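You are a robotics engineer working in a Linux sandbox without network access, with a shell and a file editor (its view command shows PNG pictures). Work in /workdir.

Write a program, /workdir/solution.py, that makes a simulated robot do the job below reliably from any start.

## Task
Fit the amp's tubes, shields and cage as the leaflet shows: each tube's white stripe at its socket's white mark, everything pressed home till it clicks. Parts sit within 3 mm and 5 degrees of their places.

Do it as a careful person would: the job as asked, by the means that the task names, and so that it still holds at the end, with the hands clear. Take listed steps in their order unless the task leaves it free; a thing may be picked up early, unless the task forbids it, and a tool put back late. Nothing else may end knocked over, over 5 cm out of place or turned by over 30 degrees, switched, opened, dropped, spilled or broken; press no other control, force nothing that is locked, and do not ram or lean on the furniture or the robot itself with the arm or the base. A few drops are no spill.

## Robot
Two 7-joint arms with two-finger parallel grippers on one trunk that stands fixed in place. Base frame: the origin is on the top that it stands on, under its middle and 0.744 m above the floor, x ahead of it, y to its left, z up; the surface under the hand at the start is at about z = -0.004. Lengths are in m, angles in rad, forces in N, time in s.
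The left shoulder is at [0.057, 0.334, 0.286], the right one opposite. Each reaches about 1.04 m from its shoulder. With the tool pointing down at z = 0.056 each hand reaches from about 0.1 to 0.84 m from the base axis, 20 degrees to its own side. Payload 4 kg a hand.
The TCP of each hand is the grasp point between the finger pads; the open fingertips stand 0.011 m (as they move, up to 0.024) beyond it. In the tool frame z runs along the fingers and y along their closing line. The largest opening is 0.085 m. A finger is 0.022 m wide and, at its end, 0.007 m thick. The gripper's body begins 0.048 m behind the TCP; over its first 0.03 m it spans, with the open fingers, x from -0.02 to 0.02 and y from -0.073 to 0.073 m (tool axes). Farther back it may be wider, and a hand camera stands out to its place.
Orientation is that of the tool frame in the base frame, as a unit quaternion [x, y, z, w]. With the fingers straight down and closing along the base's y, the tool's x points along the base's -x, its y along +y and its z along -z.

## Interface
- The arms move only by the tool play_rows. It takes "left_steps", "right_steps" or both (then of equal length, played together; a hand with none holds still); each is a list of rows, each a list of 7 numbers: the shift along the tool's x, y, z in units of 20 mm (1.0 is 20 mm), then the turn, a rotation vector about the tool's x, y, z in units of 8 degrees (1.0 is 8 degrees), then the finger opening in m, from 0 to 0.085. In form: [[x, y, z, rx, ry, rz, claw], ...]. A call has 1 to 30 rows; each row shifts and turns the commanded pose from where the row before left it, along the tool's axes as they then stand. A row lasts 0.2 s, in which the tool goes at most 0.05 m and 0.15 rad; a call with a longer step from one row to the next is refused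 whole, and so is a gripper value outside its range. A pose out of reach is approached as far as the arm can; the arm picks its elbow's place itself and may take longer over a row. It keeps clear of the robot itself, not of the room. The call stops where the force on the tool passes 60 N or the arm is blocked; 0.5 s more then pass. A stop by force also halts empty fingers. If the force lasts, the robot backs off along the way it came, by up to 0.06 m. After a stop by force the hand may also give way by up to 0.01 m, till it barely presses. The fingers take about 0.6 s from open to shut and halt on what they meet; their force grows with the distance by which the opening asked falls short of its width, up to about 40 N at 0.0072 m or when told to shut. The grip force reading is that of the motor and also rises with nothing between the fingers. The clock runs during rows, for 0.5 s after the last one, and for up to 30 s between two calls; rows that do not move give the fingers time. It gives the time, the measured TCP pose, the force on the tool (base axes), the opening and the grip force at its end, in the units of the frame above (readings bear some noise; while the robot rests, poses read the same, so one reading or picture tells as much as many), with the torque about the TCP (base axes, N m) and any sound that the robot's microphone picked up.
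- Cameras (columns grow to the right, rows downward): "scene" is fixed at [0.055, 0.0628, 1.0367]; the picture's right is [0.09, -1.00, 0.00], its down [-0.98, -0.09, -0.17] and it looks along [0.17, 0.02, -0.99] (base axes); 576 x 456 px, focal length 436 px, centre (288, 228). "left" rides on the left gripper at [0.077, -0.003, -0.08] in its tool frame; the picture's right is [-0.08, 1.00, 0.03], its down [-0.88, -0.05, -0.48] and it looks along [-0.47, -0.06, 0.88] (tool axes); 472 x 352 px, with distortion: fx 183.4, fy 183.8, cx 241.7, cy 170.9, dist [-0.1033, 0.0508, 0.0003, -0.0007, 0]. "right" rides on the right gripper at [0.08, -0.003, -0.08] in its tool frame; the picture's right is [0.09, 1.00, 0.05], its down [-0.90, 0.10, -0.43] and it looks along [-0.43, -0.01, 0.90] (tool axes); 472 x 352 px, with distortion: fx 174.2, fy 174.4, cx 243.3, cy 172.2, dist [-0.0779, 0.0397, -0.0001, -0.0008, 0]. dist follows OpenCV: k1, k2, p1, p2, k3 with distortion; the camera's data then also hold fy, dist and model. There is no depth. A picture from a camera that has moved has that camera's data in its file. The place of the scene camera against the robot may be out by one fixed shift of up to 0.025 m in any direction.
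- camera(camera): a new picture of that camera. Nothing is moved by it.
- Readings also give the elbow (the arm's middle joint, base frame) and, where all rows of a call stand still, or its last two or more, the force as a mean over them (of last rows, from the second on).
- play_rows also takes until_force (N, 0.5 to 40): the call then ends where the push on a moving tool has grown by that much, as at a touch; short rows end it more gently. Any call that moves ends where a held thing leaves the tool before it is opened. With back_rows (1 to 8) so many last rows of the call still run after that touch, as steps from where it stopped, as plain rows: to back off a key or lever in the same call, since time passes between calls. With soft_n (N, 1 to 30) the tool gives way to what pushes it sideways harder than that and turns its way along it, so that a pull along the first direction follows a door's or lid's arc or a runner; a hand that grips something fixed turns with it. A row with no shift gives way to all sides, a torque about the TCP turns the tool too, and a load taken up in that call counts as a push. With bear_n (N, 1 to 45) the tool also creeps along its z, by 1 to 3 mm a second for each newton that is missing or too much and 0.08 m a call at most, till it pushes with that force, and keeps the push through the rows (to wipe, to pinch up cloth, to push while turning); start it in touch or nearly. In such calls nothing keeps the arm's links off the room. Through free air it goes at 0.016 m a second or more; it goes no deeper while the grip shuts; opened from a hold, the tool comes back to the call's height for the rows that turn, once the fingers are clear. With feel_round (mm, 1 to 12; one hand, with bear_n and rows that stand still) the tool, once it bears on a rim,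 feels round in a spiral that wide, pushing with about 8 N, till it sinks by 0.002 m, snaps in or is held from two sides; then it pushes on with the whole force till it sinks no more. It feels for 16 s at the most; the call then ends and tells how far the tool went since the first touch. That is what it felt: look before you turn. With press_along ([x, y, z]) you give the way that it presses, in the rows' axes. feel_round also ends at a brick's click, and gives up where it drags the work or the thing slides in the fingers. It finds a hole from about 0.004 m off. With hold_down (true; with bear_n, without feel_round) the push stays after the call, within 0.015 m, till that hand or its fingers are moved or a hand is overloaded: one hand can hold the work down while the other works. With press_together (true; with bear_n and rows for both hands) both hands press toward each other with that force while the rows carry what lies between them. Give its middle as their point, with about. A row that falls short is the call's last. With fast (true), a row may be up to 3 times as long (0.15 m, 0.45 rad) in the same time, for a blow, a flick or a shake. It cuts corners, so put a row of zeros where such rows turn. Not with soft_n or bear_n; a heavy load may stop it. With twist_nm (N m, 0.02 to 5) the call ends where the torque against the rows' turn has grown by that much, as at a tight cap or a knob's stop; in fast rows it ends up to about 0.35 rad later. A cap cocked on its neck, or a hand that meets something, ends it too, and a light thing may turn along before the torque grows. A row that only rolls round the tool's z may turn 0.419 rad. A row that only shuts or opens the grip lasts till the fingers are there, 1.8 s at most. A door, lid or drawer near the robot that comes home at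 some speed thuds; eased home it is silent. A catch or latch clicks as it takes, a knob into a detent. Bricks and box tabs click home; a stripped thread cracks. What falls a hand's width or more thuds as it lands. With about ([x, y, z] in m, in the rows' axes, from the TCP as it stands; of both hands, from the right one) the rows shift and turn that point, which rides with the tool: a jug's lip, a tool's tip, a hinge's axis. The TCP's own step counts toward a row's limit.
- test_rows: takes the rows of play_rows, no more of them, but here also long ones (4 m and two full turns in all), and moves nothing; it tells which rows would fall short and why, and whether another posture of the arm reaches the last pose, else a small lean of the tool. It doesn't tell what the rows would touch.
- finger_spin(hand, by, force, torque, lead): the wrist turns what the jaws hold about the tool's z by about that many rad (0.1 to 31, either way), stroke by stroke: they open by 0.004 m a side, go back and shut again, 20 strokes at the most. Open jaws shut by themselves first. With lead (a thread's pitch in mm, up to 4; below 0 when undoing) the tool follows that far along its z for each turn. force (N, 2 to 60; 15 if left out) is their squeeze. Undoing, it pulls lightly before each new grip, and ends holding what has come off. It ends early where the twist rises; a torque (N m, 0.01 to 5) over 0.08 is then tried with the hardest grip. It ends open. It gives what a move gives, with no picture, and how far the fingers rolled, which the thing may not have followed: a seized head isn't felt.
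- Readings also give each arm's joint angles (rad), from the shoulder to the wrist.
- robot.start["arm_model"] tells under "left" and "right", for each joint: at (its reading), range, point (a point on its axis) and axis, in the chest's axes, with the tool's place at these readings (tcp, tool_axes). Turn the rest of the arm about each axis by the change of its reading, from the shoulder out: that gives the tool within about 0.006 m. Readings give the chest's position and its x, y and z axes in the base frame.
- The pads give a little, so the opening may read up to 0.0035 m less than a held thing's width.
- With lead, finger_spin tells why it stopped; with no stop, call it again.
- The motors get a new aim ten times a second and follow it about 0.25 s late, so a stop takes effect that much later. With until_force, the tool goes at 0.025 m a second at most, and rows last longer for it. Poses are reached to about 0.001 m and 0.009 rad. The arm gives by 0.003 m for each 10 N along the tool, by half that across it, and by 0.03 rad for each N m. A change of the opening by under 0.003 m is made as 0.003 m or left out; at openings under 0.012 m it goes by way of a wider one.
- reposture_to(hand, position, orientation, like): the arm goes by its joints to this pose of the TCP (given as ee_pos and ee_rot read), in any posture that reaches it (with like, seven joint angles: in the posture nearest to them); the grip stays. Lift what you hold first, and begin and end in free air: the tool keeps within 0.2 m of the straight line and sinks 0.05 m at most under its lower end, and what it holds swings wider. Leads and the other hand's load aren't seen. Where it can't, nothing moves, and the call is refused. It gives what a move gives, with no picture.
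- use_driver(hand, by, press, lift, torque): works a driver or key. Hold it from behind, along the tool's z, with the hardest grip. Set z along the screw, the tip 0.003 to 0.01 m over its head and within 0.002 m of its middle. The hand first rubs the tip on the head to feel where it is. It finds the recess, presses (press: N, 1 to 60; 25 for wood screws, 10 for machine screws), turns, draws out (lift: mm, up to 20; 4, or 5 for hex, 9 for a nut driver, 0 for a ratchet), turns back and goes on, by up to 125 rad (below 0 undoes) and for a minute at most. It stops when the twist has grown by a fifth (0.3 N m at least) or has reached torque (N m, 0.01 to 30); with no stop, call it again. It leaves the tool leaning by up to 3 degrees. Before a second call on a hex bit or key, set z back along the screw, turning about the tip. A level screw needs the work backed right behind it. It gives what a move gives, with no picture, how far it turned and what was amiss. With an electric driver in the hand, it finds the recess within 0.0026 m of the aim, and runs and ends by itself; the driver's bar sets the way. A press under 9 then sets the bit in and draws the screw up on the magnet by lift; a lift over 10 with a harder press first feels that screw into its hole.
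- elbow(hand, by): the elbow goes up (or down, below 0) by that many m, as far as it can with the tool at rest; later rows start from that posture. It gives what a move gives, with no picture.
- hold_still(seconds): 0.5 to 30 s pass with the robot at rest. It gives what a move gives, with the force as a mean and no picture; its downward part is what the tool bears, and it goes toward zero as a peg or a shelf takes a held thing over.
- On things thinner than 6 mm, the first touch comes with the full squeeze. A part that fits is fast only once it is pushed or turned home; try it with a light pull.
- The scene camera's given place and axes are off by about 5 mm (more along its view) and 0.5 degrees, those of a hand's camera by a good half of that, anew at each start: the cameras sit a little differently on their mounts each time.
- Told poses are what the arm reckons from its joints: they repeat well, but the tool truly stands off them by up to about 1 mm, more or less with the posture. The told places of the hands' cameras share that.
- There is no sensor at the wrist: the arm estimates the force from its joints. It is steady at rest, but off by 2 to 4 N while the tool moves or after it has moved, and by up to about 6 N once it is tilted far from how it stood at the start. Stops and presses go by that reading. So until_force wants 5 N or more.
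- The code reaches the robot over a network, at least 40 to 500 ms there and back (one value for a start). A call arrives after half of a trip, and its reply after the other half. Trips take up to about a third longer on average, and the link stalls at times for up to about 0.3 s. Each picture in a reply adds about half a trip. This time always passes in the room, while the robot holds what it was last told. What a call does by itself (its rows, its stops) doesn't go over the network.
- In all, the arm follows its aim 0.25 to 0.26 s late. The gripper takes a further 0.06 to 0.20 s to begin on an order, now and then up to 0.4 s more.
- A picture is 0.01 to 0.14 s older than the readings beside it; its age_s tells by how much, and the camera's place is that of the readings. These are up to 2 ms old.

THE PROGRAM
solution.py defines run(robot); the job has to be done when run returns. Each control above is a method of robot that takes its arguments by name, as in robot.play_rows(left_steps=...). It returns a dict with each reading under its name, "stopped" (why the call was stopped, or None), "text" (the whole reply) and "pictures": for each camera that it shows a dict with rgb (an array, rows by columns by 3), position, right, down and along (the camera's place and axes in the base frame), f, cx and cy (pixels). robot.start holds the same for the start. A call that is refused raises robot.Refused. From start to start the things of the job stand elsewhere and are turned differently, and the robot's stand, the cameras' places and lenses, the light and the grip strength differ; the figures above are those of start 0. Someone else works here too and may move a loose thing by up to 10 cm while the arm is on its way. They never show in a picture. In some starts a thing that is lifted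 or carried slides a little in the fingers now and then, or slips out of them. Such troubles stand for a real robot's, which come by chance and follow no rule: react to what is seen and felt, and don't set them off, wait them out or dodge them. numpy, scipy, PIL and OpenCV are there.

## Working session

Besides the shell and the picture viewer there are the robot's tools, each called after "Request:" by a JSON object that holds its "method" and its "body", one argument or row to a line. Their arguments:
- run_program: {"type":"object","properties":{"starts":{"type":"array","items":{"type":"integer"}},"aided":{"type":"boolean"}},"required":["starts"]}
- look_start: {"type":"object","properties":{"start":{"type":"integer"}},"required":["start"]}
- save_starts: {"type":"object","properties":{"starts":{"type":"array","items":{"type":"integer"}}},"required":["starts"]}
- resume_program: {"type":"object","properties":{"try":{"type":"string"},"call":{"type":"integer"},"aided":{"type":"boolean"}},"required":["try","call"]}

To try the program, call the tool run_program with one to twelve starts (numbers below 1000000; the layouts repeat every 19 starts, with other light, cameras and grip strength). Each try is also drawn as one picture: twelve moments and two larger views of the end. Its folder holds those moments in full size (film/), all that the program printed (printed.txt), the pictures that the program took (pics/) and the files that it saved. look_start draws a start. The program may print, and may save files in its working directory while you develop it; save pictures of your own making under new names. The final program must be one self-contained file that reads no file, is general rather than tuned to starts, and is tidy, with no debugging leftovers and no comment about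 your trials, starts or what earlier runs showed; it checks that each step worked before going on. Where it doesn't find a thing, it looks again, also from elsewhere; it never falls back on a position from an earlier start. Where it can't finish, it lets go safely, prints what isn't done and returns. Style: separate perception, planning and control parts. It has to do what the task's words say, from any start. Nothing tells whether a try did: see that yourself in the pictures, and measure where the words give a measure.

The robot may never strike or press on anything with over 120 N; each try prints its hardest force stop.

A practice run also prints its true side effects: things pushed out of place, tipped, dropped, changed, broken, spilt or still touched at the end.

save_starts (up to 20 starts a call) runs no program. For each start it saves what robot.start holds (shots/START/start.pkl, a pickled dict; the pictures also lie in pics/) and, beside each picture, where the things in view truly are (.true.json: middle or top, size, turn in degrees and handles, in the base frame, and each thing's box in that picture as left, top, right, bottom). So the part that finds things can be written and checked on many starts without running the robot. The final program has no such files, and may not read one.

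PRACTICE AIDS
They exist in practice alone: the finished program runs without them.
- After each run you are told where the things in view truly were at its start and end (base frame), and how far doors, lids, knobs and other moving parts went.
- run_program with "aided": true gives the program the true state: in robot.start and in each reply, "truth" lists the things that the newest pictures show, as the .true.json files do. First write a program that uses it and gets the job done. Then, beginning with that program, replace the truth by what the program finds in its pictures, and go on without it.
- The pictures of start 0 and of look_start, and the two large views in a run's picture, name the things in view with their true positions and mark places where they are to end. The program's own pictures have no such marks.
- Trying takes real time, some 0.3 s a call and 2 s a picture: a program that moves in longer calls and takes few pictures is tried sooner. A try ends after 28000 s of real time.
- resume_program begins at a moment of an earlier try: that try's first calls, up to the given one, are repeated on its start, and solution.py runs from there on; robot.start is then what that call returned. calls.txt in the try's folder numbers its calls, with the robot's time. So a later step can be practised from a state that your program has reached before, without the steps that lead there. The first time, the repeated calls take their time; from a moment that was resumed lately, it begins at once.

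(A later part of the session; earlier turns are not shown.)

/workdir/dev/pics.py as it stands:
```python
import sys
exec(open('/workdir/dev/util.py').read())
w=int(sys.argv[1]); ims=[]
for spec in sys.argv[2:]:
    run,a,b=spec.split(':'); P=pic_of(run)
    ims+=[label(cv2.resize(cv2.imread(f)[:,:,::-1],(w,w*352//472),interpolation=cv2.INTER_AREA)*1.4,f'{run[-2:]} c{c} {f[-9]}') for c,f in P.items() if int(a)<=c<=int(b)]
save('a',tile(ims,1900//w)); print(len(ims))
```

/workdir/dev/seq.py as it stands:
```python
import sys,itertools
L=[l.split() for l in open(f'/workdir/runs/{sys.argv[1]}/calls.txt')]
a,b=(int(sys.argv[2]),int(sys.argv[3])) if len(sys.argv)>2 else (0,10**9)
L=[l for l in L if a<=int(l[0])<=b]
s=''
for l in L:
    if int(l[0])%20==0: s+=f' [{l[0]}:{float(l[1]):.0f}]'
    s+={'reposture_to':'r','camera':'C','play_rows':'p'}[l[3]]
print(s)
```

Request:
{"method": "run_program", "body": {
  "starts": [117,118,119,120,121,122,123,125,126,131,132,133]
}}

```text
start 117: the program ran to its end; ended at 4890 s after 1841 calls; force stops 0; side effects: none; picture: runs/047_start117/film.png
truly, at the start (base frame, m): preamp tube middle [0.177, 0.126, 0.01], turned -79.0 degrees; preamp tube middle [0.413, 0.25, 0.01], turned -84.0 degrees; power tube middle [0.373, 0.273, 0.012], turned -38.0 degrees; rectifier tube middle [0.324, 0.177, 0.058], turned -28.0 degrees; tube shield middle [0.144, -0.128, 0.015], turned 147.0 degrees; tube shield middle [0.215, -0.327, 0.015], turned -125.0 degrees; tube cage middle [0.402, -0.381, 0.023], turned 18.0 degrees; amp chassis middle [0.379, -0.069, 0.064], turned -101.0 degrees; leaflet middle [0.611, -0.088, 0.121], turned -98.0 degrees; tube holder middle [0.356, 0.176, 0.007], turned -92.0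 degrees; gold volume knob middle [0.276, 0.285, 0.003], turned -40.0 degrees; gold volume knob middle [0.397, 0.328, 0.003], turned -87.0 degrees
truly, at the end (base frame, m): preamp tube middle [0.28, -0.056, 0.011], turned -7.0 degrees; preamp tube middle [0.371, 0.052, 0.102], turned -101.0 degrees; power tube middle [0.373, 0.273, 0.012], turned -39.0 degrees; rectifier tube middle [0.324, 0.177, 0.058], turned -28.0 degrees; tube shield middle [0.144, -0.128, 0.015], turned 147.0 degrees; tube shield middle [0.215, -0.327, 0.015], turned -125.0 degrees; tube cage middle [0.402, -0.381, 0.023], turned 18.0 degrees; soapbar pickup middle [0.413, 0.407, 0.009], turned -1.0 degrees; black tone knob middle [0.341, 0.364, 0.003], turned -143.0 degrees; gold volume knob middle [0.397, 0.328, 0.003], turned -87.0 degrees; soapbar pickup middle [0.276, 0.436, 0.009], turned -61.0 degrees; soapbar pickup middle [0.504, 0.429, 0.009], turned -10.0 degrees; black tone knob middle [0.513, 0.337, 0.003], turned -105.0 degrees; gold volume knob middle [0.276, 0.285, 0.003], turned -40.0 degrees; tube holder middle [0.356, 0.176, 0.007], turned -91.0 degrees
Setback: the stripe of the preamp tube is not seen.
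Setback: the preamp tube does not go onto its seat.
Setback: the preamp tube does not go onto its seat.
Setback: the preamp tube does not go into the holder.
Setback: the preamp tube does not go into the holder.
Setback: the preamp tube does not go into the holder.
Setback: the preamp tube is not where it was expected.
Setback: there is no room to grasp the preamp tube.
Setback: there is no room to grasp the preamp tube.
Setback: there is no room to grasp the preamp tube.
Setback: there is no room to grasp the preamp tube.
Setback: there is no room to grasp the preamp tube.
Setback: there is no room to grasp the preamp tube.
Setback: there is no room to grasp the preamp tube.
Setback: there is no room to grasp the preamp tube.
Setback: there is no room to grasp the preamp tube.
Setback: there is no room to grasp the preamp tube.
Setback: there is no room to grasp the preamp tube.
Setback: there is no room to grasp the preamp tube.
Setback: there is no room to grasp the preamp tube.
Setback: there is no room to grasp the preamp tube.
Setback: there is no room to grasp the preamp tube.
Setback: there is no room to grasp the preamp tube.
Setback: there is no room to grasp the preamp tube.
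Not fitted: preamp tube, power tube, rectifier, shield, shield, cage

start 118: the program ran to its end; ended at 8267 s after 3830 calls; force stops 0; side effects: amp shield b on the floor; picture: runs/047_start118/film.png
truly, at the start (base frame, m): preamp tube middle [0.224, 0.274, 0.012], turned -112.0 degrees; preamp tube middle [0.534, 0.213, 0.012], turned 101.0 degrees; power tube middle [0.421, 0.165, 0.013], turned 68.0 degrees; rectifier tube middle [0.289, 0.221, 0.056], turned -160.0 degrees; tube shield middle [0.104, -0.105, 0.016], turned -74.0 degrees; tube shield middle [0.112, -0.221, 0.016], turned 95.0 degrees; tube cage middle [0.336, -0.278, 0.024], turned 51.0 degrees; leaflet middle [0.554, -0.071, 0.129], turned -95.0 degrees; amp chassis middle [0.348, -0.033, 0.061], turned -95.0 degrees; tube holder middle [0.319, 0.219, 0.008], turned -94.0 degrees; gold volume knob middle [0.402, 0.286, 0.005], turned -63.0 degrees; black tone knob middle [0.476, 0.333, 0.005], turned -123.0 degrees; black tone knob middle [0.347, 0.364, 0.005], turned -92.0 degrees; soapbar pickup middle [0.451, 0.422, 0.012], turned -13.0 degrees; gold volume knob middle [0.296, 0.393, 0.005], turned -104.0 degrees; soapbar pickup middle [0.362, 0.46, 0.012], turned 4.0 degrees
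truly, at the end (base frame, m): preamp tube middle [0.325, 0.014, 0.096], turned -96.0 degrees; preamp tube middle [0.331, 0.077, 0.096], turned -95.0 degrees; power tube middle [0.317, -0.065, 0.105], turned -95.0 degrees; rectifier tube middle [0.312, -0.125, 0.109], turned -95.0 degrees; tube shield middle [0.331, 0.077, 0.098], turned 18.0 degrees; tube shield middle [-0.15, 0.227, -0.725], turned 152.0 degrees; tube cage middle [0.336, -0.278, 0.024], turned 51.0 degrees; soapbar pickup middle [0.362, 0.46, 0.012], turned 4.0 degrees; soapbar pickup middle [0.451, 0.422, 0.012], turned -13.0 degrees; black tone knob middle [0.347, 0.364, 0.005], turned -92.0 degrees; gold volume knob middle [0.296, 0.393, 0.005], turned -104.0 degrees; gold volume knob middle [0.402, 0.286, 0.005], turned -63.0 degrees; black tone knob middle [0.476, 0.333, 0.005], turned -123.0 degrees; soapbar pickup middle [0.232, 0.463, 0.012], turned -18.0 degrees; tube holder middle [0.302, 0.213, 0.008], turned -84.0 degrees
Setback: the right hand was stopped as it turned: stopped in row 5 (right hand): the held thing left the tool; the commanded pose is now the measured one.
The shield has slipped out of the right hand.
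Setback: the left arm was stopped: stopped (left hand): the held thing left the tool; the commanded pose is now the measured one.
The shield has slipped out of the left hand.
Setback: no shield is in sight.
Setback: the shield is not where it was expected.
Setback: no shield is in sight.
Setback: no shield is in sight.
Setback: there is no room to grasp the shield.
Setback: no shield is in sight.
Setback: the shield is not where it was expected.
Setback: no shield is in sight.
Setback: no shield is in sight.
Setback: the shield is not where it was expected.
Setback: no shield is in sight.
Setback: no shield is in sight.
Setback: no shield is in sight.
Setback: no shield is in sight.
Setback: no shield is in sight.
Setback: no shield is in sight.
Setback: no shield is in sight.
Setback: no shield is in sight.
Setback: the shield is not where it was expected.
Setback: no shield is in sight.
Setback: the shield is not where it was expected.
Setback: no shield is in sight.
Setback: there is no room to grasp the shield.
Setback: no shield is in sight.
Not fitted: shield, cage

start 119: the program ran to its end; ended at 2175 s after 919 calls; force stops 0; side effects: none; picture: runs/047_start119/film.png
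truly, at the start (base frame, m): preamp tube middle [0.166, 0.313, 0.008], turned -167.0 degrees; preamp tube middle [0.424, 0.368, 0.008], turned 91.0 degrees; power tube middle [0.395, 0.288, 0.048], turned 27.0 degrees; rectifier tube middle [0.308, 0.248, 0.01], turned -100.0 degrees; tube shield middle [0.183, -0.004, 0.012], turned -162.0 degrees; tube shield middle [0.257, -0.221, 0.012], turned -85.0 degrees; tube cage middle [0.409, -0.272, 0.02], turned -64.0 degrees; leaflet middle [0.594, 0.017, 0.123], turned -94.0 degrees; amp chassis middle [0.36, 0.007, 0.057], turned -92.0 degrees; tube holder middle [0.366, 0.293, 0.004], turned -100.0 degrees; black tone knob middle [0.301, 0.379, 0.001], turned -72.0 degrees; black tone knob middle [0.408, 0.412, 0.001], turned -106.0 degrees; gold volume knob middle [0.344, 0.41, 0.001], turned -86.0 degrees; soapbar pickup middle [0.483, 0.473, 0.007], turned -31.0 degrees
truly, at the end (base frame, m): preamp tube middle [0.334, 0.052, 0.092], turned -92.0 degrees; power tube middle [0.331, -0.027, 0.101], turned -91.0 degrees; rectifier tube middle [0.33, -0.087, 0.104], turned -92.0 degrees; tube shield middle [0.335, 0.114, 0.094], turned -32.0 degrees; tube shield middle [0.334, 0.052, 0.094], turned -23.0 degrees; tube cage middle [0.331, -0.057, 0.108], turned -91.0 degrees; black tone knob middle [0.408, 0.412, 0.001], turned -106.0 degrees; gold volume knob middle [0.344, 0.41, 0.001], turned -86.0 degrees; black tone knob middle [0.301, 0.379, 0.001], turned -72.0 degrees; tube holder middle [0.375, 0.309, 0.004], turned -100.0 degrees; soapbar pickup middle [0.354, 0.518, 0.007], turned 8.0 degrees; soapbar pickup middle [0.483, 0.473, 0.007], turned -31.0 degrees; soapbar pickup middle [0.254, 0.498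, 0.007], turned 12.0 degrees; gold volume knob middle [0.202, 0.464, 0.001], turned -50.0 degrees
Setback: the power tube does not go onto its seat.
All parts have clicked home.

start 120: the program ran to its end; ended at 2719 s after 1147 calls; force stops 0; side effects: none; picture: runs/047_start120/film.png
truly, at the start (base frame, m): preamp tube middle [0.136, 0.168, 0.014], turned -90.0 degrees; preamp tube middle [0.47, 0.247, 0.014], turned -110.0 degrees; power tube middle [0.385, 0.253, 0.015], turned -105.0 degrees; rectifier tube middle [0.275, 0.265, 0.015], turned -102.0 degrees; tube shield middle [0.189, -0.158, 0.018], turned 126.0 degrees; tube shield middle [0.042, -0.198, 0.018], turned 33.0 degrees; tube cage middle [0.373, -0.345, 0.026], turned 58.0 degrees; amp chassis middle [0.351, -0.03, 0.066], turned -86.0 degrees; tube holder middle [0.345, 0.186, 0.01], turned -84.0 degrees; leaflet middle [0.597, -0.017, 0.127], turned -86.0 degrees; gold volume knob middle [0.331, 0.329, 0.007], turned -113.0 degrees; black tone knob middle [0.434, 0.336, 0.007], turned -137.0 degrees; black tone knob middle [0.215, 0.353, 0.007], turned -127.0 degrees
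truly, at the end (base frame, m): preamp tube middle [0.313, 0.08, 0.103], turned -88.0 degrees; preamp tube middle [0.318, 0.014, 0.103], turned -86.0 degrees; power tube middle [0.325, -0.069, 0.112], turned -86.0 degrees; rectifier tube middle [0.329, -0.132, 0.116], turned -86.0 degrees; tube shield middle [0.313, 0.08, 0.105], turned -26.0 degrees; tube shield middle [0.318, 0.014, 0.105], turned -20.0 degrees; tube cage middle [0.327, -0.1, 0.12], turned 94.0 degrees; soapbar pickup middle [0.403, 0.437, 0.014], turned 49.0 degrees; soapbar pickup middle [0.286, 0.455, 0.014], turned 29.0 degrees; black tone knob middle [0.434, 0.336, 0.007], turned -137.0 degrees; gold volume knob middle [0.331, 0.329, 0.007], turned -113.0 degrees; black tone knob middle [0.215, 0.353, 0.007], turned -127.0 degrees; soapbar pickup middle [0.189, 0.423, 0.014], turned -59.0 degrees; tube holder middle [0.346, 0.182, 0.01], turned -83.0 degrees; gold volume knob middle [0.154, 0.348, 0.007], turned -60.0 degrees
Setback: lifting the preamp tube was stopped: stopped in row 6 (left hand): the held thing left the tool; the commanded pose is now the measured one.
The preamp tube has slipped out of the left hand.
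Setback: the cage is not seen in the hand.
Setback: the cage is not seen in the hand.
Setback: the left arm was stopped: stopped (left hand): the held thing left the tool; the commanded pose is now the measured one.
The cage has slipped out of the left hand.
Setback: the cage does not go onto its seat.
All parts have clicked home.

start 121: the program ran to its end; ended at 2279 s after 934 calls; force stops 0; side effects: none; picture: runs/047_start121/film.png
truly, at the start (base frame, m): preamp tube middle [0.234, 0.268, 0.006], turned -106.0 degrees; preamp tube middle [0.475, 0.295, 0.006], turned -100.0 degrees; power tube middle [0.307, 0.197, 0.048], turned -11.0 degrees; rectifier tube middle [0.367, 0.305, 0.007], turned 104.0 degrees; tube shield middle [0.144, -0.082, 0.01], turned 34.0 degrees; tube shield middle [0.109, -0.218, 0.01], turned 175.0 degrees; tube cage middle [0.335, -0.296, 0.018], turned 42.0 degrees; leaflet middle [0.6, -0.039, 0.13], turned -93.0 degrees; amp chassis middle [0.349, -0.024, 0.057], turned -93.0 degrees; black tone knob middle [0.475, 0.359, -0.001], turned -130.0 degrees; gold volume knob middle [0.364, 0.356, -0.001], turned -93.0 degrees; soapbar pickup middle [0.447, 0.422, 0.004], turned -44.0 degrees; black tone knob middle [0.288, 0.339, -0.001], turned -122.0 degrees; soapbar pickup middle [0.34, 0.434, 0.004], turned -5.0 degrees; tube holder middle [0.277, 0.201, 0.002], turned -97.0 degrees; gold volume knob middle [0.259, 0.389, -0.001], turned -139.0 degrees
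truly, at the end (base frame, m): preamp tube middle [0.323, 0.024, 0.093], turned -93.0 degrees; preamp tube middle [0.327, 0.089, 0.093], turned -93.0 degrees; power tube middle [0.318, -0.059, 0.103], turned -94.0 degrees; rectifier tube middle [0.314, -0.12, 0.106], turned -94.0 degrees; tube shield middle [0.327, 0.089, 0.096], turned -33.0 degrees; tube shield middle [0.323, 0.024, 0.096], turned 55.0 degrees; tube cage middle [0.316, -0.089, 0.111], turned 87.0 degrees; soapbar pickup middle [0.447, 0.422, 0.004], turned -44.0 degrees; gold volume knob middle [0.364, 0.356, -0.001], turned -93.0 degrees; black tone knob middle [0.475, 0.359, -0.001], turned -130.0 degrees; black tone knob middle [0.288, 0.339, -0.001], turned -122.0 degrees; gold volume knob middle [0.259, 0.389, -0.001], turned -139.0 degrees; soapbar pickup middle [0.24, 0.449, 0.004], turned -54.0 degrees; tube holder middle [0.276, 0.201, 0.002], turned -97.0 degrees
All parts have clicked home.

start 122: the program ran to its end; ended at 2421 s after 1095 calls; force stops 0; side effects: none; picture: runs/047_start122/film.png
truly, at the start (base frame, m): preamp tube middle [0.189, 0.247, 0.011], turned 155.0 degrees; preamp tube middle [0.486, 0.268, 0.011], turned -41.0 degrees; power tube middle [0.304, 0.248, 0.05], turned -11.0 degrees; rectifier tube middle [0.36, 0.249, 0.053], turned 55.0 degrees; tube shield middle [0.183, -0.176, 0.015], turned -117.0 degrees; tube shield middle [0.207, -0.265, 0.015], turned -161.0 degrees; tube cage middle [0.44, -0.325, 0.023], turned 175.0 degrees; amp chassis middle [0.361, 0.02, 0.058], turned -101.0 degrees; leaflet middle [0.602, 0.021, 0.132], turned -88.0 degrees; tube holder middle [0.332, 0.249, 0.008], turned -88.0 degrees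; gold volume knob middle [0.332, 0.36, 0.006], turned -77.0 degrees; black tone knob middle [0.257, 0.351, 0.006], turned -105.0 degrees
truly, at the end (base frame, m): preamp tube middle [0.344, 0.067, 0.091], turned -100.0 degrees; preamp tube middle [0.356, 0.124, 0.091], turned -102.0 degrees; power tube middle [0.33, -0.007, 0.099], turned -101.0 degrees; rectifier tube middle [0.319, -0.061, 0.102], turned -102.0 degrees; tube shield middle [0.344, 0.067, 0.093], turned 109.0 degrees; tube shield middle [0.356, 0.124, 0.093], turned 49.0 degrees; tube cage middle [0.324, -0.034, 0.106], turned -101.0 degrees; soapbar pickup middle [0.318, 0.462, 0.012], turned 13.0 degrees; gold volume knob middle [0.332, 0.36, 0.006], turned -77.0 degrees; black tone knob middle [0.446, 0.387, 0.006], turned -45.0 degrees; soapbar pickup middle [0.411, 0.509, 0.012], turned -19.0 degrees; black tone knob middle [0.257, 0.351, 0.006], turned -105.0 degrees; tube holder middle [0.332, 0.249, 0.008], turned -88.0 degrees; soapbar pickup middle [0.205, 0.482, 0.012], turned 45.0 degrees; gold volume knob middle [0.165, 0.409, 0.006], turned -142.0 degrees
Setback: the preamp tube is not where it was expected.
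Setback: the rectifier has missed its seat.
Setback: the left hand was stopped as it turned: stopped in row 5 (left hand): the held thing left the tool; the commanded pose is now the measured one.
The shield has slipped out of the left hand.
All parts have clicked home.

start 123: the program ran to its end; ended at 2605 s after 1184 calls; force stops 0; side effects: none; picture: runs/047_start123/film.png
truly, at the start (base frame, m): preamp tube middle [0.245, 0.246, 0.012], turned -5.0 degrees; preamp tube middle [0.491, 0.263, 0.013], turned -142.0 degrees; power tube middle [0.387, 0.293, 0.013], turned 66.0 degrees; rectifier tube middle [0.299, 0.193, 0.014], turned 127.0 degrees; tube shield middle [0.16, -0.181, 0.017], turned -105.0 degrees; tube shield middle [0.275, -0.209, 0.017], turned 98.0 degrees; tube cage middle [0.407, -0.286, 0.024], turned 164.0 degrees; amp chassis middle [0.37, 0.003, 0.062], turned -96.0 degrees; tube holder middle [0.383, 0.241, 0.009], turned -103.0 degrees; leaflet middle [0.617, -0.014, 0.126], turned -96.0 degrees; black tone knob middle [0.492, 0.322, 0.005], turned -117.0 degrees; gold volume knob middle [0.413, 0.368, 0.005], turned -105.0 degrees; black tone knob middle [0.349, 0.398, 0.005], turned -106.0 degrees; soapbar pickup middle [0.509, 0.445, 0.012], turned -4.0 degrees; soapbar pickup middle [0.41, 0.467, 0.012], turned 2.0 degrees
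truly, at the end (base frame, m): power tube middle [0.339, -0.029, 0.106], turned -96.0 degrees; rectifier tube middle [0.332, -0.088, 0.11], turned -96.0 degrees; tube shield middle [0.347, 0.051, 0.1], turned 136.0 degrees; tube shield middle [0.354, 0.113, 0.1], turned 7.0 degrees; tube cage middle [0.335, -0.058, 0.114], turned 84.0 degrees; soapbar pickup middle [0.41, 0.467, 0.012], turned 2.0 degrees; black tone knob middle [0.349, 0.398, 0.005], turned -106.0 degrees; gold volume knob middle [0.413, 0.368, 0.005], turned -105.0 degrees; soapbar pickup middle [0.324, 0.482, 0.012], turned -2.0 degrees; soapbar pickup middle [0.509, 0.445, 0.012], turned -4.0 degrees; black tone knob middle [0.492, 0.322, 0.005], turned -117.0 degrees; tube holder middle [0.383, 0.241, 0.009], turned -122.0 degrees; gold volume knob middle [0.222, 0.432, 0.005], turned -74.0 degrees
Setback: the stripe of the preamp tube is not seen at its mark.
Setback: the left hand can't get at the shield.
Setback: the left arm was stopped: stopped (left hand): the held thing left the tool; the commanded pose is now the measured one.
The shield has slipped out of the left hand.
Setback: the left arm was stopped: stopped (left hand): the held thing left the tool; the commanded pose is now the measured one.
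The shield has slipped out of the left hand.
All parts have clicked home.

start 125: the program ran to its end; ended at 2132 s after 908 calls; force stops 0; side effects: none; picture: runs/047_start125/film.png
truly, at the start (base frame, m): preamp tube middle [0.273, 0.304, 0.009], turned 53.0 degrees; preamp tube middle [0.483, 0.274, 0.009], turned 162.0 degrees; power tube middle [0.376, 0.327, 0.01], turned -129.0 degrees; rectifier tube middle [0.322, 0.191, 0.011], turned -95.0 degrees; tube shield middle [0.216, -0.136, 0.034], turned -70.0 degrees; tube shield middle [0.214, -0.263, 0.014], turned -4.0 degrees; tube cage middle [0.443, -0.293, 0.022], turned 79.0 degrees; amp chassis middle [0.363, 0.005, 0.061], turned -88.0 degrees; black tone knob middle [0.403, 0.387, 0.002], turned -88.0 degrees; tube holder middle [0.342, 0.24, 0.006], turned -88.0 degrees; gold volume knob middle [0.341, 0.385, 0.002], turned -88.0 degrees; black tone knob middle [0.3, 0.348, 0.002], turned -128.0 degrees; soapbar pickup middle [0.402, 0.465, 0.008], turned 48.0 degrees; leaflet middle [0.614, 0.014, 0.132], turned -88.0 degrees; soapbar pickup middle [0.308, 0.459, 0.008], turned 32.0 degrees; gold volume knob middle [0.174, 0.345, 0.002], turned -90.0 degrees
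truly, at the end (base frame, m): preamp tube middle [0.33, 0.117, 0.098], turned -88.0 degrees; preamp tube middle [0.333, 0.051, 0.098], turned -88.0 degrees; power tube middle [0.336, -0.032, 0.107], turned -88.0 degrees; rectifier tube middle [0.338, -0.095, 0.111], turned -88.0 degrees; tube shield middle [0.33, 0.117, 0.1], turned 170.0 degrees; tube shield middle [0.333, 0.051, 0.1], turned 152.0 degrees; tube cage middle [0.337, -0.064, 0.115], turned 92.0 degrees; soapbar pickup middle [0.402, 0.465, 0.008], turned 48.0 degrees; black tone knob middle [0.403, 0.387, 0.002], turned -88.0 degrees; gold volume knob middle [0.341, 0.385, 0.002], turned -88.0 degrees; soapbar pickup middle [0.308, 0.459, 0.008], turned 32.0 degrees; black tone knob middle [0.3, 0.348, 0.002], turned -128.0 degrees; tube holder middle [0.329, 0.252, 0.006], turned -108.0 degrees; soapbar pickup middle [0.207, 0.467, 0.008], turned -13.0 degrees; gold volume knob middle [0.174, 0.345, 0.002], turned -90.0 degrees
Setback: the preamp tube has slid in the fingers.
Setback: the right hand can't get at the power tube.
Setback: the shield does not go onto its seat.
All parts have clicked home.

start 126: the program ran to its end; ended at 2383 s after 1086 calls; force stops 0; side effects: none; picture: runs/047_start126/film.png
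truly, at the start (base frame, m): preamp tube middle [0.162, 0.247, 0.008], turned -139.0 degrees; preamp tube middle [0.39, 0.31, 0.008], turned -108.0 degrees; power tube middle [0.328, 0.274, 0.048], turned -8.0 degrees; rectifier tube middle [0.274, 0.358, 0.009], turned 100.0 degrees; tube shield middle [0.094, -0.102, 0.012], turned 132.0 degrees; tube shield middle [0.185, -0.181, 0.012], turned -143.0 degrees; tube cage middle [0.379, -0.181, 0.02], turned 1.0 degrees; amp chassis middle [0.342, 0.047, 0.057], turned -85.0 degrees; leaflet middle [0.579, -0.015, 0.128], turned -88.0 degrees; gold volume knob middle [0.348, 0.397, 0.002], turned -56.0 degrees; black tone knob middle [0.376, 0.454, 0.002], turned -75.0 degrees; tube holder middle [0.299, 0.277, 0.004], turned -98.0 degrees; black tone knob middle [0.23, 0.412, 0.002], turned -78.0 degrees; soapbar pickup middle [0.34, 0.538, 0.007], turned 23.0 degrees; soapbar pickup middle [0.261, 0.51, 0.007], turned -6.0 degrees; soapbar pickup middle [0.179, 0.542, 0.007], turned 7.0 degrees
truly, at the end (base frame, m): preamp tube middle [0.307, 0.149, 0.091], turned -86.0 degrees; power tube middle [0.318, 0.01, 0.1], turned -86.0 degrees; rectifier tube middle [0.323, -0.048, 0.103], turned -86.0 degrees; tube shield middle [0.312, 0.088, 0.093], turned -103.0 degrees; tube shield middle [0.307, 0.149, 0.093], turned -32.0 degrees; tube cage middle [0.32, -0.019, 0.107], turned -85.0 degrees; gold volume knob middle [0.348, 0.397, 0.002], turned -56.0 degrees; black tone knob middle [0.376, 0.454, 0.002], turned -75.0 degrees; black tone knob middle [0.23, 0.412, 0.002], turned -78.0 degrees; tube holder middle [0.297, 0.26, 0.004], turned -98.0 degrees; soapbar pickup middle [0.179, 0.542, 0.007],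 turned 7.0 degrees; gold volume knob middle [0.134, 0.457, 0.002], turned -93.0 degrees
Setback: the left arm was stopped: stopped (left hand): the held thing left the tool; the commanded pose is now the measured one.
The shield has slipped out of the left hand.
Setback: the left hand was stopped as it turned: stopped in row 1 (left hand): the held thing left the tool; the commanded pose is now the measured one.
The shield has slipped out of the left hand.
Setback: the left hand can't get at the cage.
All parts have clicked home.

start 131: the program ran to its end; ended at 2054 s after 943 calls; force stops 0; side effects: none; picture: runs/047_start131/film.png
truly, at the start (base frame, m): preamp tube middle [0.152, 0.158, 0.008], turned 134.0 degrees; preamp tube middle [0.45, 0.194, 0.008], turned -51.0 degrees; power tube middle [0.306, 0.275, 0.009], turned -102.0 degrees; rectifier tube middle [0.25, 0.164, 0.01], turned -98.0 degrees; tube shield middle [0.177, -0.12, 0.012], turned 67.0 degrees; tube shield middle [0.051, -0.204, 0.012], turned 68.0 degrees; tube cage middle [0.3, -0.335, 0.019], turned 148.0 degrees; leaflet middle [0.577, -0.008, 0.129], turned -88.0 degrees; amp chassis middle [0.344, -0.023, 0.056], turned -95.0 degrees; tube holder middle [0.306, 0.218, 0.004], turned -88.0 degrees; black tone knob middle [0.361, 0.35, 0.002], turned -82.0 degrees; black tone knob middle [0.262, 0.329, 0.002], turned -113.0 degrees; gold volume knob middle [0.314, 0.389, 0.002], turned -132.0 degrees; soapbar pickup middle [0.399, 0.448, 0.008], turned 17.0 degrees
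truly, at the end (base frame, m): power tube middle [0.314, -0.054, 0.099], turned -94.0 degrees; rectifier tube middle [0.31, -0.112, 0.102], turned -95.0 degrees; tube shield middle [0.325, 0.084, 0.092], turned -35.0 degrees; tube shield middle [0.321, 0.023, 0.092], turned 115.0 degrees; tube cage middle [0.312, -0.083, 0.107], turned -95.0 degrees; soapbar pickup middle [0.399, 0.448, 0.008], turned 17.0 degrees; black tone knob middle [0.361, 0.35, 0.002], turned -82.0 degrees; gold volume knob middle [0.314, 0.389, 0.002], turned -132.0 degrees; soapbar pickup middle [0.275, 0.472, 0.008], turned 3.0 degrees; black tone knob middle [0.262, 0.329, 0.002], turned -113.0 degrees; tube holder middle [0.299, 0.225, 0.004], turned -98.0 degrees
All parts have clicked home.

start 132: the program ran to its end; ended at 2318 s after 1050 calls; force stops 0; side effects: none; picture: runs/047_start132/film.png
truly, at the start (base frame, m): preamp tube middle [0.241, 0.218, 0.008], turned 79.0 degrees; preamp tube middle [0.465, 0.193, 0.008], turned -90.0 degrees; power tube middle [0.381, 0.253, 0.052], turned 55.0 degrees; rectifier tube middle [0.243, 0.118, 0.01], turned -20.0 degrees; tube shield middle [0.217, -0.161, 0.012], turned -89.0 degrees; tube shield middle [0.189, -0.325, 0.012], turned -10.0 degrees; tube cage middle [0.425, -0.34, 0.021], turned 83.0 degrees; amp chassis middle [0.364, 0.012, 0.062], turned -88.0 degrees; leaflet middle [0.624, 0.028, 0.115], turned -89.0 degrees; tube holder middle [0.349, 0.256, 0.004], turned -94.0 degrees; black tone knob middle [0.398, 0.373, 0.0], turned -77.0 degrees; black tone knob middle [0.287, 0.351, 0.0], turned -66.0 degrees; gold volume knob middle [0.339, 0.42, 0.0], turned -114.0 degrees;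 gold volume knob middle [0.241, 0.4, 0.0], turned -132.0 degrees
truly, at the end (base frame, m): preamp tube middle [0.331, 0.127, 0.099], turned -89.0 degrees; preamp tube middle [0.333, 0.06, 0.099], turned -88.0 degrees; power tube middle [0.336, -0.026, 0.109], turned -87.0 degrees; rectifier tube middle [0.338, -0.091, 0.113], turned -89.0 degrees; tube shield middle [0.331, 0.127, 0.102], turned -29.0 degrees; tube shield middle [0.333, 0.06, 0.102], turned -28.0 degrees; tube cage middle [0.337, -0.058, 0.117], turned 92.0 degrees; black tone knob middle [0.398, 0.373, 0.0], turned -77.0 degrees; gold volume knob middle [0.339, 0.42, 0.0], turned -114.0 degrees; black tone knob middle [0.287, 0.351, 0.0], turned -66.0 degrees; tube holder middle [0.337, 0.289, 0.004], turned -94.0 degrees; soapbar pickup middle [0.282, 0.484, 0.006], turned -10.0 degrees; soapbar pickup middle [0.45, 0.51, 0.006], turned -42.0 degrees; gold volume knob middle [0.241, 0.4, 0.0], turned -132.0 degrees; soapbar pickup middle [0.202, 0.484, 0.006], turned -14.0 degrees
All parts have clicked home.

start 133: the program ran to its end; ended at 2608 s after 1175 calls; force stops 0; side effects: none; picture: runs/047_start133/film.png
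truly, at the start (base frame, m): preamp tube middle [0.181, 0.216, 0.01], turned -36.0 degrees; preamp tube middle [0.475, 0.302, 0.01], turned 171.0 degrees; power tube middle [0.383, 0.22, 0.011], turned -112.0 degrees; rectifier tube middle [0.305, 0.272, 0.052], turned 63.0 degrees; tube shield middle [0.223, -0.033, 0.014], turned 39.0 degrees; tube shield middle [0.166, -0.234, 0.014], turned -9.0 degrees; tube cage middle [0.417, -0.272, 0.021], turned 110.0 degrees; amp chassis middle [0.394, 0.014, 0.057], turned -90.0 degrees; leaflet middle [0.619, 0.025, 0.126], turned -90.0 degrees; tube holder middle [0.332, 0.278, 0.007], turned -78.0 degrees; black tone knob middle [0.437, 0.385, 0.004], turned -61.0 degrees; gold volume knob middle [0.343, 0.424, 0.004], turned -95.0 degrees; black tone knob middle [0.288, 0.412, 0.004], turned -110.0 degrees; gold volume knob middle [0.194, 0.417, 0.004], turned -122.0 degrees; soapbar pickup middle [0.307, 0.501, 0.011], turned 13.0 degrees
truly, at the end (base frame, m): preamp tube middle [0.37, 0.117, 0.09], turned -91.0 degrees; preamp tube middle [0.369, 0.057, 0.09], turned -89.0 degrees; power tube middle [0.369, -0.018, 0.099], turned -90.0 degrees; rectifier tube middle [0.369, -0.075, 0.102], turned -92.0 degrees; tube shield middle [0.37, 0.117, 0.092], turned 31.0 degrees; tube shield middle [0.369, 0.057, 0.092], turned 151.0 degrees; tube cage middle [0.369, -0.047, 0.106], turned 90.0 degrees; gold volume knob middle [0.343, 0.424, 0.004], turned -95.0 degrees; black tone knob middle [0.437, 0.385, 0.004], turned -61.0 degrees; black tone knob middle [0.288, 0.412, 0.004], turned -110.0 degrees; soapbar pickup middle [0.307, 0.501, 0.011], turned 13.0 degrees; soapbar pickup middle [0.376, 0.541,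 0.011], turned 41.0 degrees; tube holder middle [0.332, 0.278, 0.007], turned -78.0 degrees; gold volume knob middle [0.194, 0.417, 0.004], turned -122.0 degrees; soapbar pickup middle [0.176, 0.515, 0.011], turned -21.0 degrees; patch plug middle [0.254, -0.618, 0.003], turned -84.0 degrees
Setback: the power tube is not where it was expected.
Setback: the left arm refused a move: it found no way there; nothing moved.
All parts have clicked home.
```

Request:
{"method": "save_starts", "body": {
  "starts": [117,118,120]
}}

```text
shots/117: start.pkl, pics/000_scene.true.json, pics/000_right.true.json, pics/000_left.true.json
shots/118: start.pkl, pics/000_scene.true.json, pics/000_right.true.json, pics/000_left.true.json
shots/120: start.pkl, pics/000_scene.true.json, pics/000_right.true.json, pics/000_left.true.json
```

```bash
cd /workdir; python3 dev/seq.py 047_start117 200 800; echo; python3 dev/seq.py 047_start118 560 1000
```

```text
 [200:508]prprprrCrrCrCrrCrrCr [220:577]CrrrCprrCpppppprrrrr [240:637]rCrrCCrCCppppppprprr [260:680]CpCpCpCrCpCpCrCpCrCp [280:712]rpprrrrrCpCpCrCpCrCp [300:746]CrCpCrCrrrrCrrrrCCpp [320:808]CppCpprrprrrrCrCrCrp [340:863]rrrCpCpCpCpCpCpCpCpC [360:889]rCrrrrrCrrCCppCppCpp [380:948]rprrrrrCrrrCCppppprr [400:1005]prrrCrrrCCppppprrprr [420:1057]rCrrrCCppppprrrprrpp [440:1110]pprrCrCrrCrCprprCrCr [460:1173]rCrrCrrCrCrCrCrrCrrC [480:1213]rCrCrrCrCrrCrCrrCrCr [500:1261]rCrrrCrrrCrrCrCrCrrC [520:1308]rCrCrrrCrrCrrCrCprrp [540:1396]rCrCrrCrCrrCrCrCrCrr [560:1427]CrrCrCrCrrCrCrrCrCrC [580:1463]rrrCrCrCrCrCrrCrCrCr [600:1540]rrCrrCrrrCrrrCprrprC [620:1592]rCrrrCrrCrrCrCrCrCrr [640:1636]CrrCrCrCrrCrCrrCrCrC [660:1695]rCrrCrCrrCrrCrCrCrrC [680:1736]rCrCrrrCrrCrrCrrCprr [700:1816]prCrCrrCrCrrCrCrCrCr [720:1860]rCrrCrCrCrrCrCrrCrCr [740:1904]rCrCrrrCrCrCrCrCrrCr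 [760:1939]CrCrrrCrrCrrCrrCprrp [780:2033]rCrCrrrCrCrrCrCrCrCr [800:2065]r

 [560:1308]pCpCpCrCrrrrrrrCrCCp [580:1349]pCppppppppppprprprCr [600:1387]rCrrCrrCrrCrrCrrrprr [620:1441]rCpppppprrrCrrrCCrCC [640:1487]ppppppprprrrrrCpCpCp [660:1530]CpCpCpprprrprCrCrrCr [680:1567]rCrCrCrCrrCrrCrCrCrr [700:1599]CrCrrCrrCrCrrrCrrCrr [720:1630]CrCrCrrrCrrCrrCrrrrC [740:1704]rrrprrrCpppppprrrprp [760:1757]prCrrCrrrCrrrCrCrrCr [780:1812]CrrCrrCrCrCrrrCrrCrr [800:1850]CrrCrCrCrrCrrCrCrCrr [820:1900]CrCrrCrCrrCrrCrCrCrr [840:1934]rrCrCrrCrCrrCrrCrCrC [860:1972]rrCrrCrCrCrrCrCrCrCr [880:2033]CrrrCrrrCrrrCprCpppp [900:2093]pppprCrrCrrrCrrCrrpr [920:2155]rrCpppppprrCrCCrCCpp [940:2194]ppppprprrrrrrCpCpCpC [960:2232]pCrCpCrrrrrCrCCppCpp [980:2280]pppppppppprprprCrCrC [1000:2327]r
```

```bash
cd /workdir && python3 dev/pics.py 380 047_start117:213:268 047_start117:312:324 047_start117:372:378
```

```text
21
```

View /workdir/v/a.png

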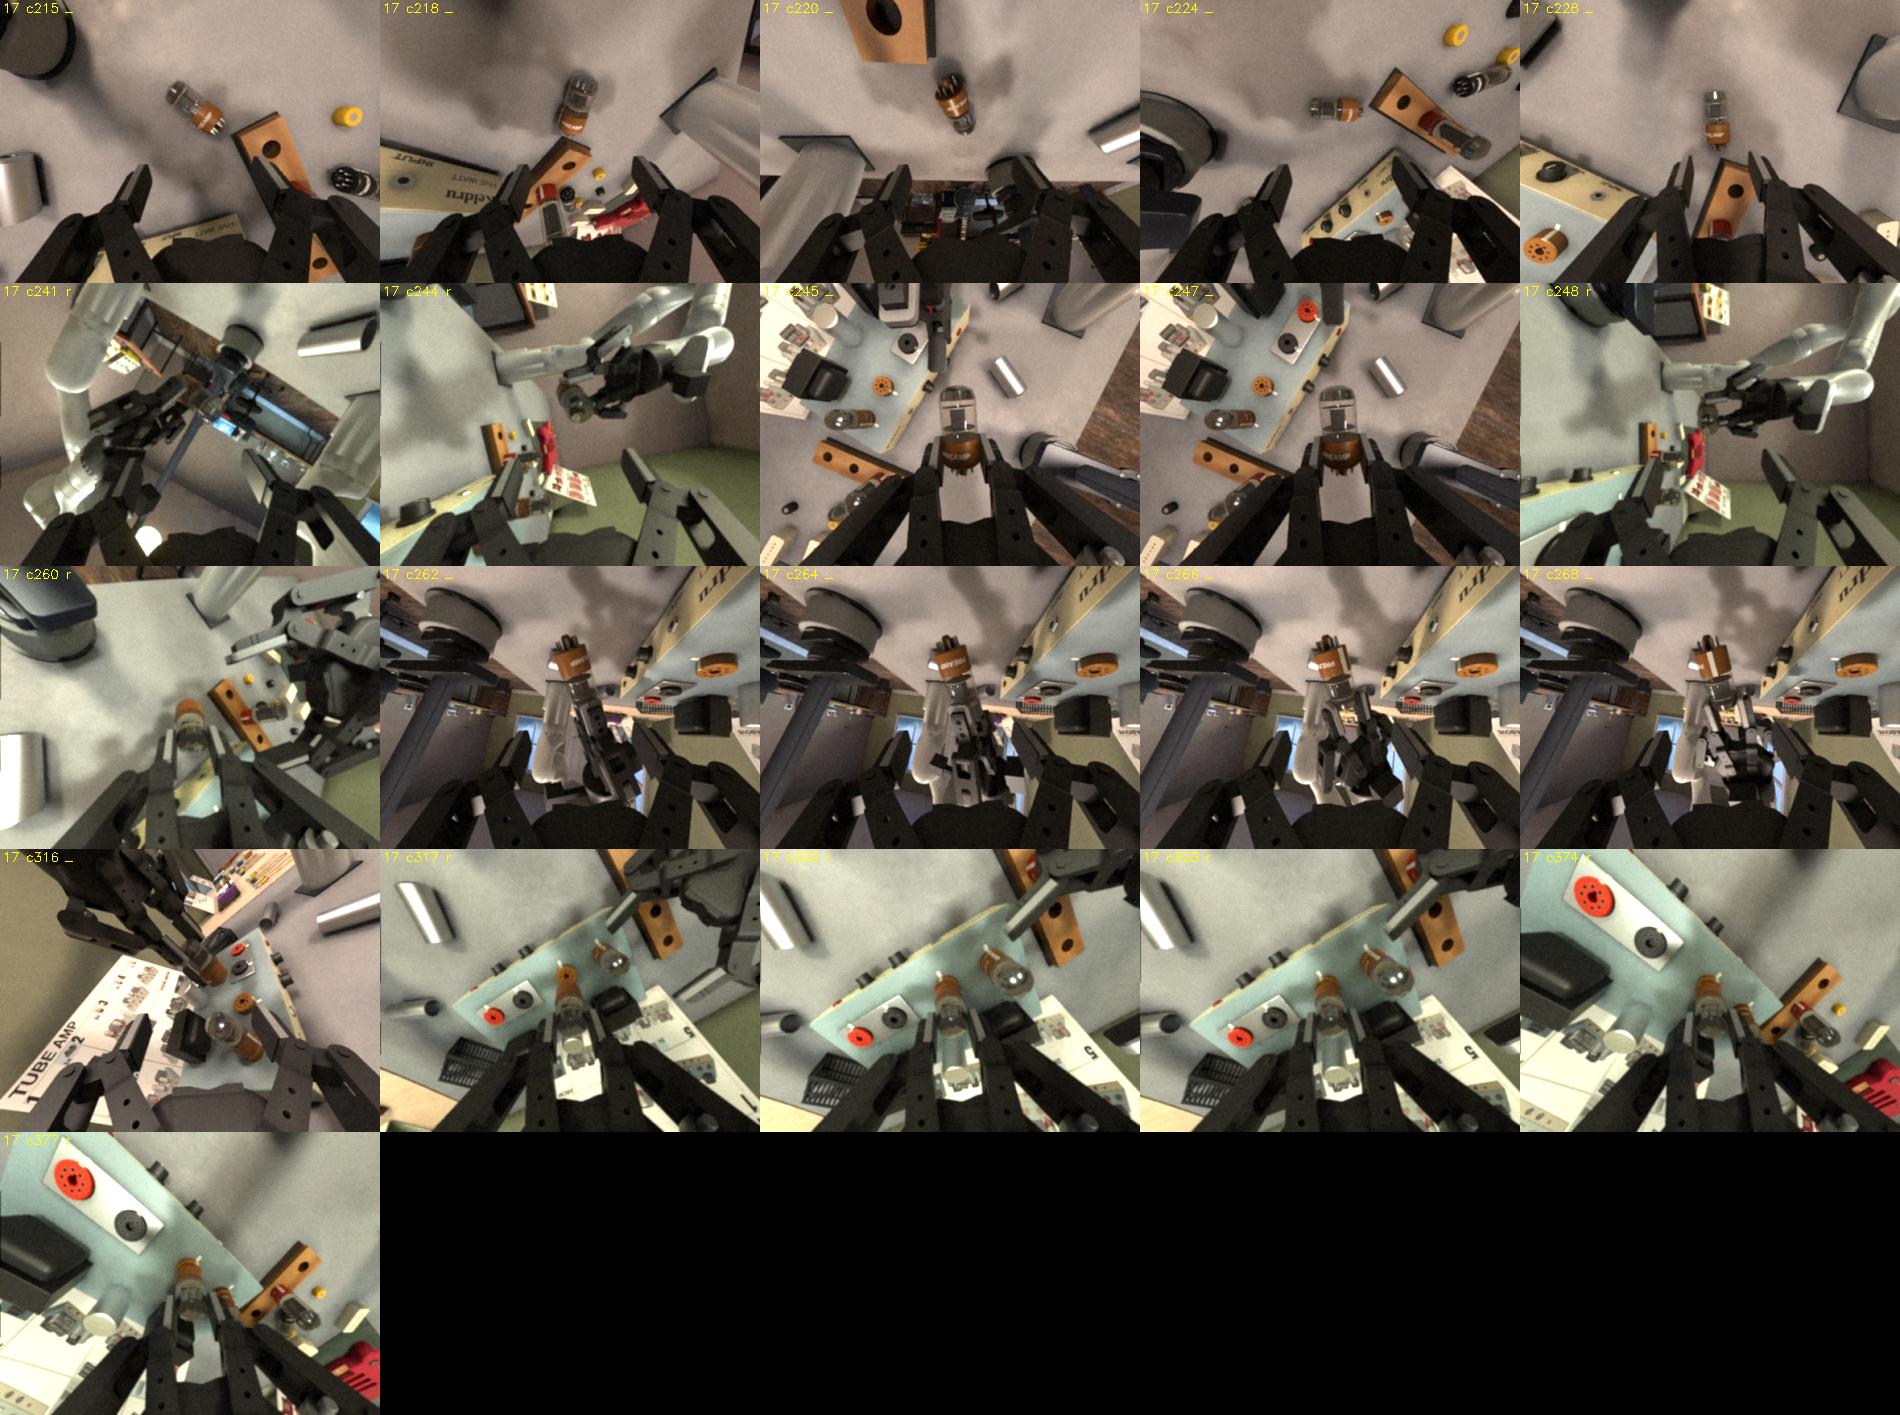

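```bash
cd /workdir && cat src/g_held.py; grep -n "^def fit_part" -A52 src/e_parts.py
```

```text
# ======================================================================================
# Perception: parts in a hand, and the tubes' stripes
# ======================================================================================

PADS = EZ * 0.014
SEEN_HELD = 0.26


def between_pads(way):
    """The freedoms of a thing that slides and swings between the pads."""
    return [slide(EX * way), slide(EZ * way), pivot(PADS, EY * 0.16)]


def fit_held(part, views):
    """A held part fitted to views, all in the tool frame."""
    freedoms = between_pads(0.008) + [slide(EY * 0.0015), pivot(PADS, EX * 0.04)]
    if part.kind is CAGE or abs(part.axis[2]) < 0.9:
        freedoms.append(pivot(PADS, EZ * 0.04))
    return fit_part(part, freedoms, views, (), (1.0, 0.4, 0.15))


def find_held(part, views):
    """The same for a part that may have swung round between the pads by any angle."""
    def fresh():
        return [copy(view) for view in views]

    near = fit_held(part, fresh())
    DEBUG["held"] = near.score, 0  # DEV
    if near.score < 0.42:
        guesses = [part.moved(pose(EZ * out) @ expm(pivot(PADS, EY * angle)))
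                   for angle in angles_to(360, 12) for out in (0, 0.008)]
        swung = sorted((fit_part(guess, between_pads(0.012), fresh(), (), (1.0, 0.5)) for guess in guesses),
                       key=lambda guess: -guess.score)
        far = max((fit_held(guess, fresh()) for guess in swung[:5]), key=lambda guess: guess.score)
        DEBUG["held"] = near.score, far.score  # DEV
        part = far if far.score > max(near.score, 0.31) + 0.12 else part
    return fit_held(part, views)


def slid_by(part, before, after):
    """How far a part held by its top has slid out between two views of that hand's own camera.

    The light on it changes as the hand turns, so only the directions of its edges are compared.
    """
    def edge_directions(view, reach):
        sheet = sheet_at(pose(carry(part.frame, EZ * (part.length - 0.022)), axes_from(EX, EZ)),
                         (reach, 0.8 * part.radius), step)
        along, across = np.gradient(np.log(blur(sample(view.tone, before.project(sheet)).mean(-1), 1.2) + 0.1))
        rise = along + 1j * across
        doubled = rise ** 2 / (np.abs(rise) ** 2 + 0.02 ** 2)
        return np.float32(np.dstack([doubled.real, doubled.imag]))

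    step, most = 0.0004, 0.012
    match = cv2.matchTemplate(edge_directions(after, 0.036 + most), edge_directions(before, 0.036), cv2.TM_CCORR_NORMED)
    DEBUG["slid"] = match.ravel()  # DEV
    return step * match.argmax() - most


def steadied(part, view):
    """A view of a held part, moved along with the part if that had slid elsewhere at the time."""
    view = copy(view)
    view.drift = 0.0
    stayed = fit_part(part, [slide(0.0005 * way) for way in (EX, EY)], [view])
    slid = fit_part(part, between_pads(0.006) + [slide(EY * 0.0005)], [view], (), (1.0, 0.4, 0.15))
    if slid.score > stayed.score + 0.1:
        view.told = part.frame @ inverse(slid.frame) @ view.told
    return view


def centred(tube, view):
    """The tube, shifted across a view so that it lies midway between the flanks of its base."""
    across = unit(np.cross(EZ, carry(inverse(tube.frame), view.eye)))
    shifts = np.arange(-30, 31) * 0.0001
    flanks = []
    for side in (-1, 1):
        places = grid(np.linspace(PINS + 0.0025, BASE_TOP - 0.0025, 9), side * (tube.kind.radius + 0.0003) + shifts)
        tone = sample(view.tone, view.project(tube.point(places @ [EZ, across]))).reshape(9, -1, 3)
        rise = np.median(np.linalg.norm(ndimage.gaussian_filter1d(tone, 3, axis=1, order=1), axis=-1), axis=0)
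        peak = np.argmax(rise * np.exp(-0.5 * (shifts / 0.0018) ** 2))
        mass = (np.maximum(rise - 0.4 * rise[peak], 0) + 1e-9) * (np.abs(shifts - shifts[peak]) < 0.0012)
        flanks.append(np.average(shifts, weights=mass))
    DEBUG["flanks"] = flanks  # DEV
    trust = 1 / (1 + ((flanks[1] - flanks[0]) / 0.0016) ** 4)
    return replace(tube, frame=tube.frame @ pose(tube.scale * trust * np.mean(flanks) * across))


def stripe_middle(white, near, radius):
    """The degree midway between the stripe's edges in a profile round a base, and how well their distance suits."""
    rise, edges = ndimage.gaussian_filter1d(white, 2, order=1, mode="wrap"), []
    for side in (-1, 1):
        degrees = near + 9 * side + np.arange(-8, 9)
        steepness = -side * rise[degrees % 360]
        peak = 1 + steepness[1:-1].argmax()
        edges.append(degrees[peak] + summit(*steepness[peak - 1:peak + 2]))
    return np.mean(edges), 1 / (1 + ((np.radians(edges[1] - edges[0]) * radius - STRIPE_WIDTH) / 0.0007) ** 4)


def stripe_angle(tube, views, solids=()):
    """The angle about the tube's axis from its -x to the white stripe; None if it isn't seen.

    A highlight on the base looks like the stripe but moves with the viewpoint, so each spot counts
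    with the lesser of what its two best views show.
    """
    angles, radius = angles_to(360, 1), tube.kind.radius + 0.001
    places = grid(angles, (0.0145, 0.016, 0.026, 0.0275, 0.029, 0.0305))
    local = (radius * heading(places[:, 0]) + places[:, 1:] * EZ).reshape(360, -1, 3)
    facing, whites = [], []
    for view in views:
        points = centred(tube, view).point(local)
        whites.append(np.median(sample(view.tone, view.project(points)).min(-1), axis=1))
        toward = unit(carry(inverse(tube.frame), view.eye) * [1, 1, 0])
        facing.append(np.where(view.sees(points, solids).all(1), heading(angles) @ toward, 0))
    level = np.log(ndimage.uniform_filter1d(whites, 7, mode="wrap") + 0.1)
    ridges = ndimage.uniform_filter1d(level, 9, mode="wrap") - np.maximum(np.roll(level, 17, 1), np.roll(level, -17, 1))
    order = np.argsort(facing, axis=0)[-2:]
    facing, ridges = (np.take_along_axis(np.array(values), order, 0) for values in (facing, ridges))
    evidence = np.where(facing.min(0) > 0.35, ridges.min(0), 0)
    peak = evidence.argmax()
    DEBUG["stripe"] = evidence[peak], np.roll(evidence, -peak)[20:-20].max()  # DEV
    if evidence[peak] < 0.15:
        return None
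    middles, trust = np.array([stripe_middle(whites[k], peak, radius) for k in order[:, peak]]).T
    DEBUG["stripes"] = middles - 180, facing[:, peak], trust, order[:, peak]  # DEV
    return np.radians(np.average(middles, weights=trust * facing[:, peak] ** 6) - 180)


def off_flats(tube):
    """The angle about a held tube's axis from the nearest flats of its glass to the pads.

    The glass is faceted, with an edge under the stripe. Gripped near edges, it may roll onto flats at any time.
    """
    return np.arctan2(tube.frame[1, 1], tube.frame[1, 0]) % FACET - FACET / 2
52:def fit_part(part, freedoms, views, solids=(), rounds=(1.0, 0.25)):
53-    frame, support = fit_outline(partial(part_outline, part), part.frame, freedoms, views, solids, rounds)
54-    return replace(part, frame=frame, score=support)
55-
56-
57-def near_side(part, view, radius, angles, heights):
58-    """Points on a cylinder round the part's axis, at angles from the side that faces the camera."""
59-    eye = carry(inverse(part.frame), view.eye)
60-    places = grid(np.arctan2(eye[1], eye[0]) + np.radians(angles), heights)
61-    return part.point(radius * heading(places[:, 0]) + places[:, 1:] * EZ)
62-
63-
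64-def sheen(shield, view, solids):
65-    """How much the light changes round a shield; flat things show none. None if it isn't seen."""
66-    points = near_side(shield, view, SHIELD.radius, range(-40, 41, 10), np.linspace(0.012, 0.065, 6)).reshape(9, 6, 3)
67-    seen = view.sees(points, solids).all(0)
68-    if seen.sum() < 3:
69-        return None
70-    light = np.median(sample(view.tone, view.project(points[:, seen])).mean(-1), axis=1)
71-    return ramp(np.median(np.abs(np.diff(np.log(light + 0.1)))), 0.005, 0.09)
72-
73-
74-def lettering(tube, view, solids):
75-    """How much a tube's label stands out from its base. None if it isn't seen."""
76-    label = view.colours(near_side(tube, view, tube.kind.radius, range(-50, 51, 10), (0.02, 0.022)), solids)
77-    plain = view.colours(near_side(tube, view, tube.kind.radius, *PLAIN_BASE), solids)
78-    if len(label) <= 8 or len(plain) <= 4:
79-        return None
80-    return ramp(np.percentile(label[:, 2], 70) / np.median(plain[:, 2]), 0.9, 1.5)
81-
82-
83-def likeness(part, views, solids=()):
84-    """From 0 to 1: how well the colours seen at the part's place suit it."""
85-    kind, body, dimness, marks = part.kind, [[0.0]], [[1.0]], []
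86-    light = HOLDER_GLOW if kind is POWER and part.is_standing else 1
87-    for view in views:
88-        if kind is CAGE:
89-            points = part.point(grid([0], np.linspace(-0.05, 0.05, 7), np.linspace(0.005, 0.1, 7)))
90-        elif abs(unit(view.eye - part.middle) @ part.axis) > 0.94:
91-            continue
92-        elif kind is SHIELD:
93-            points = near_side(part, view, kind.radius, (-62, 62), np.linspace(0.01, 0.067, 6))
94-            around = view.colours(near_side(part, view, 0.034, (-90, 90), np.linspace(-0.02, 0.1, 8)), solids)
95-            if len(around):
96-                dimness.append(ramp(view.colours(points, solids).mean(-1) / np.median(around), 1.6, 1.15) ** 2)
97-        else:
98-            points = near_side(part, view, kind.radius, *PLAIN_BASE)
99-            inner = near_side(part, view, 0.004, (-50, 0, 50), np.linspace(0.045, kind.length - 0.008, 5))
100-            tone = view.colours(inner, solids)
101-            dimness.append(greyness(tone) * ramp(tone.mean(-1), 1.15, 0.8) ** part.is_lying)
102-        body.append(colour_match(kind, view.colours(points, solids) / light))
103-        if part.is_lying and kind is not CAGE:
104-            marks.append((lettering if kind.is_tube else sheen)(part, view, solids))
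```

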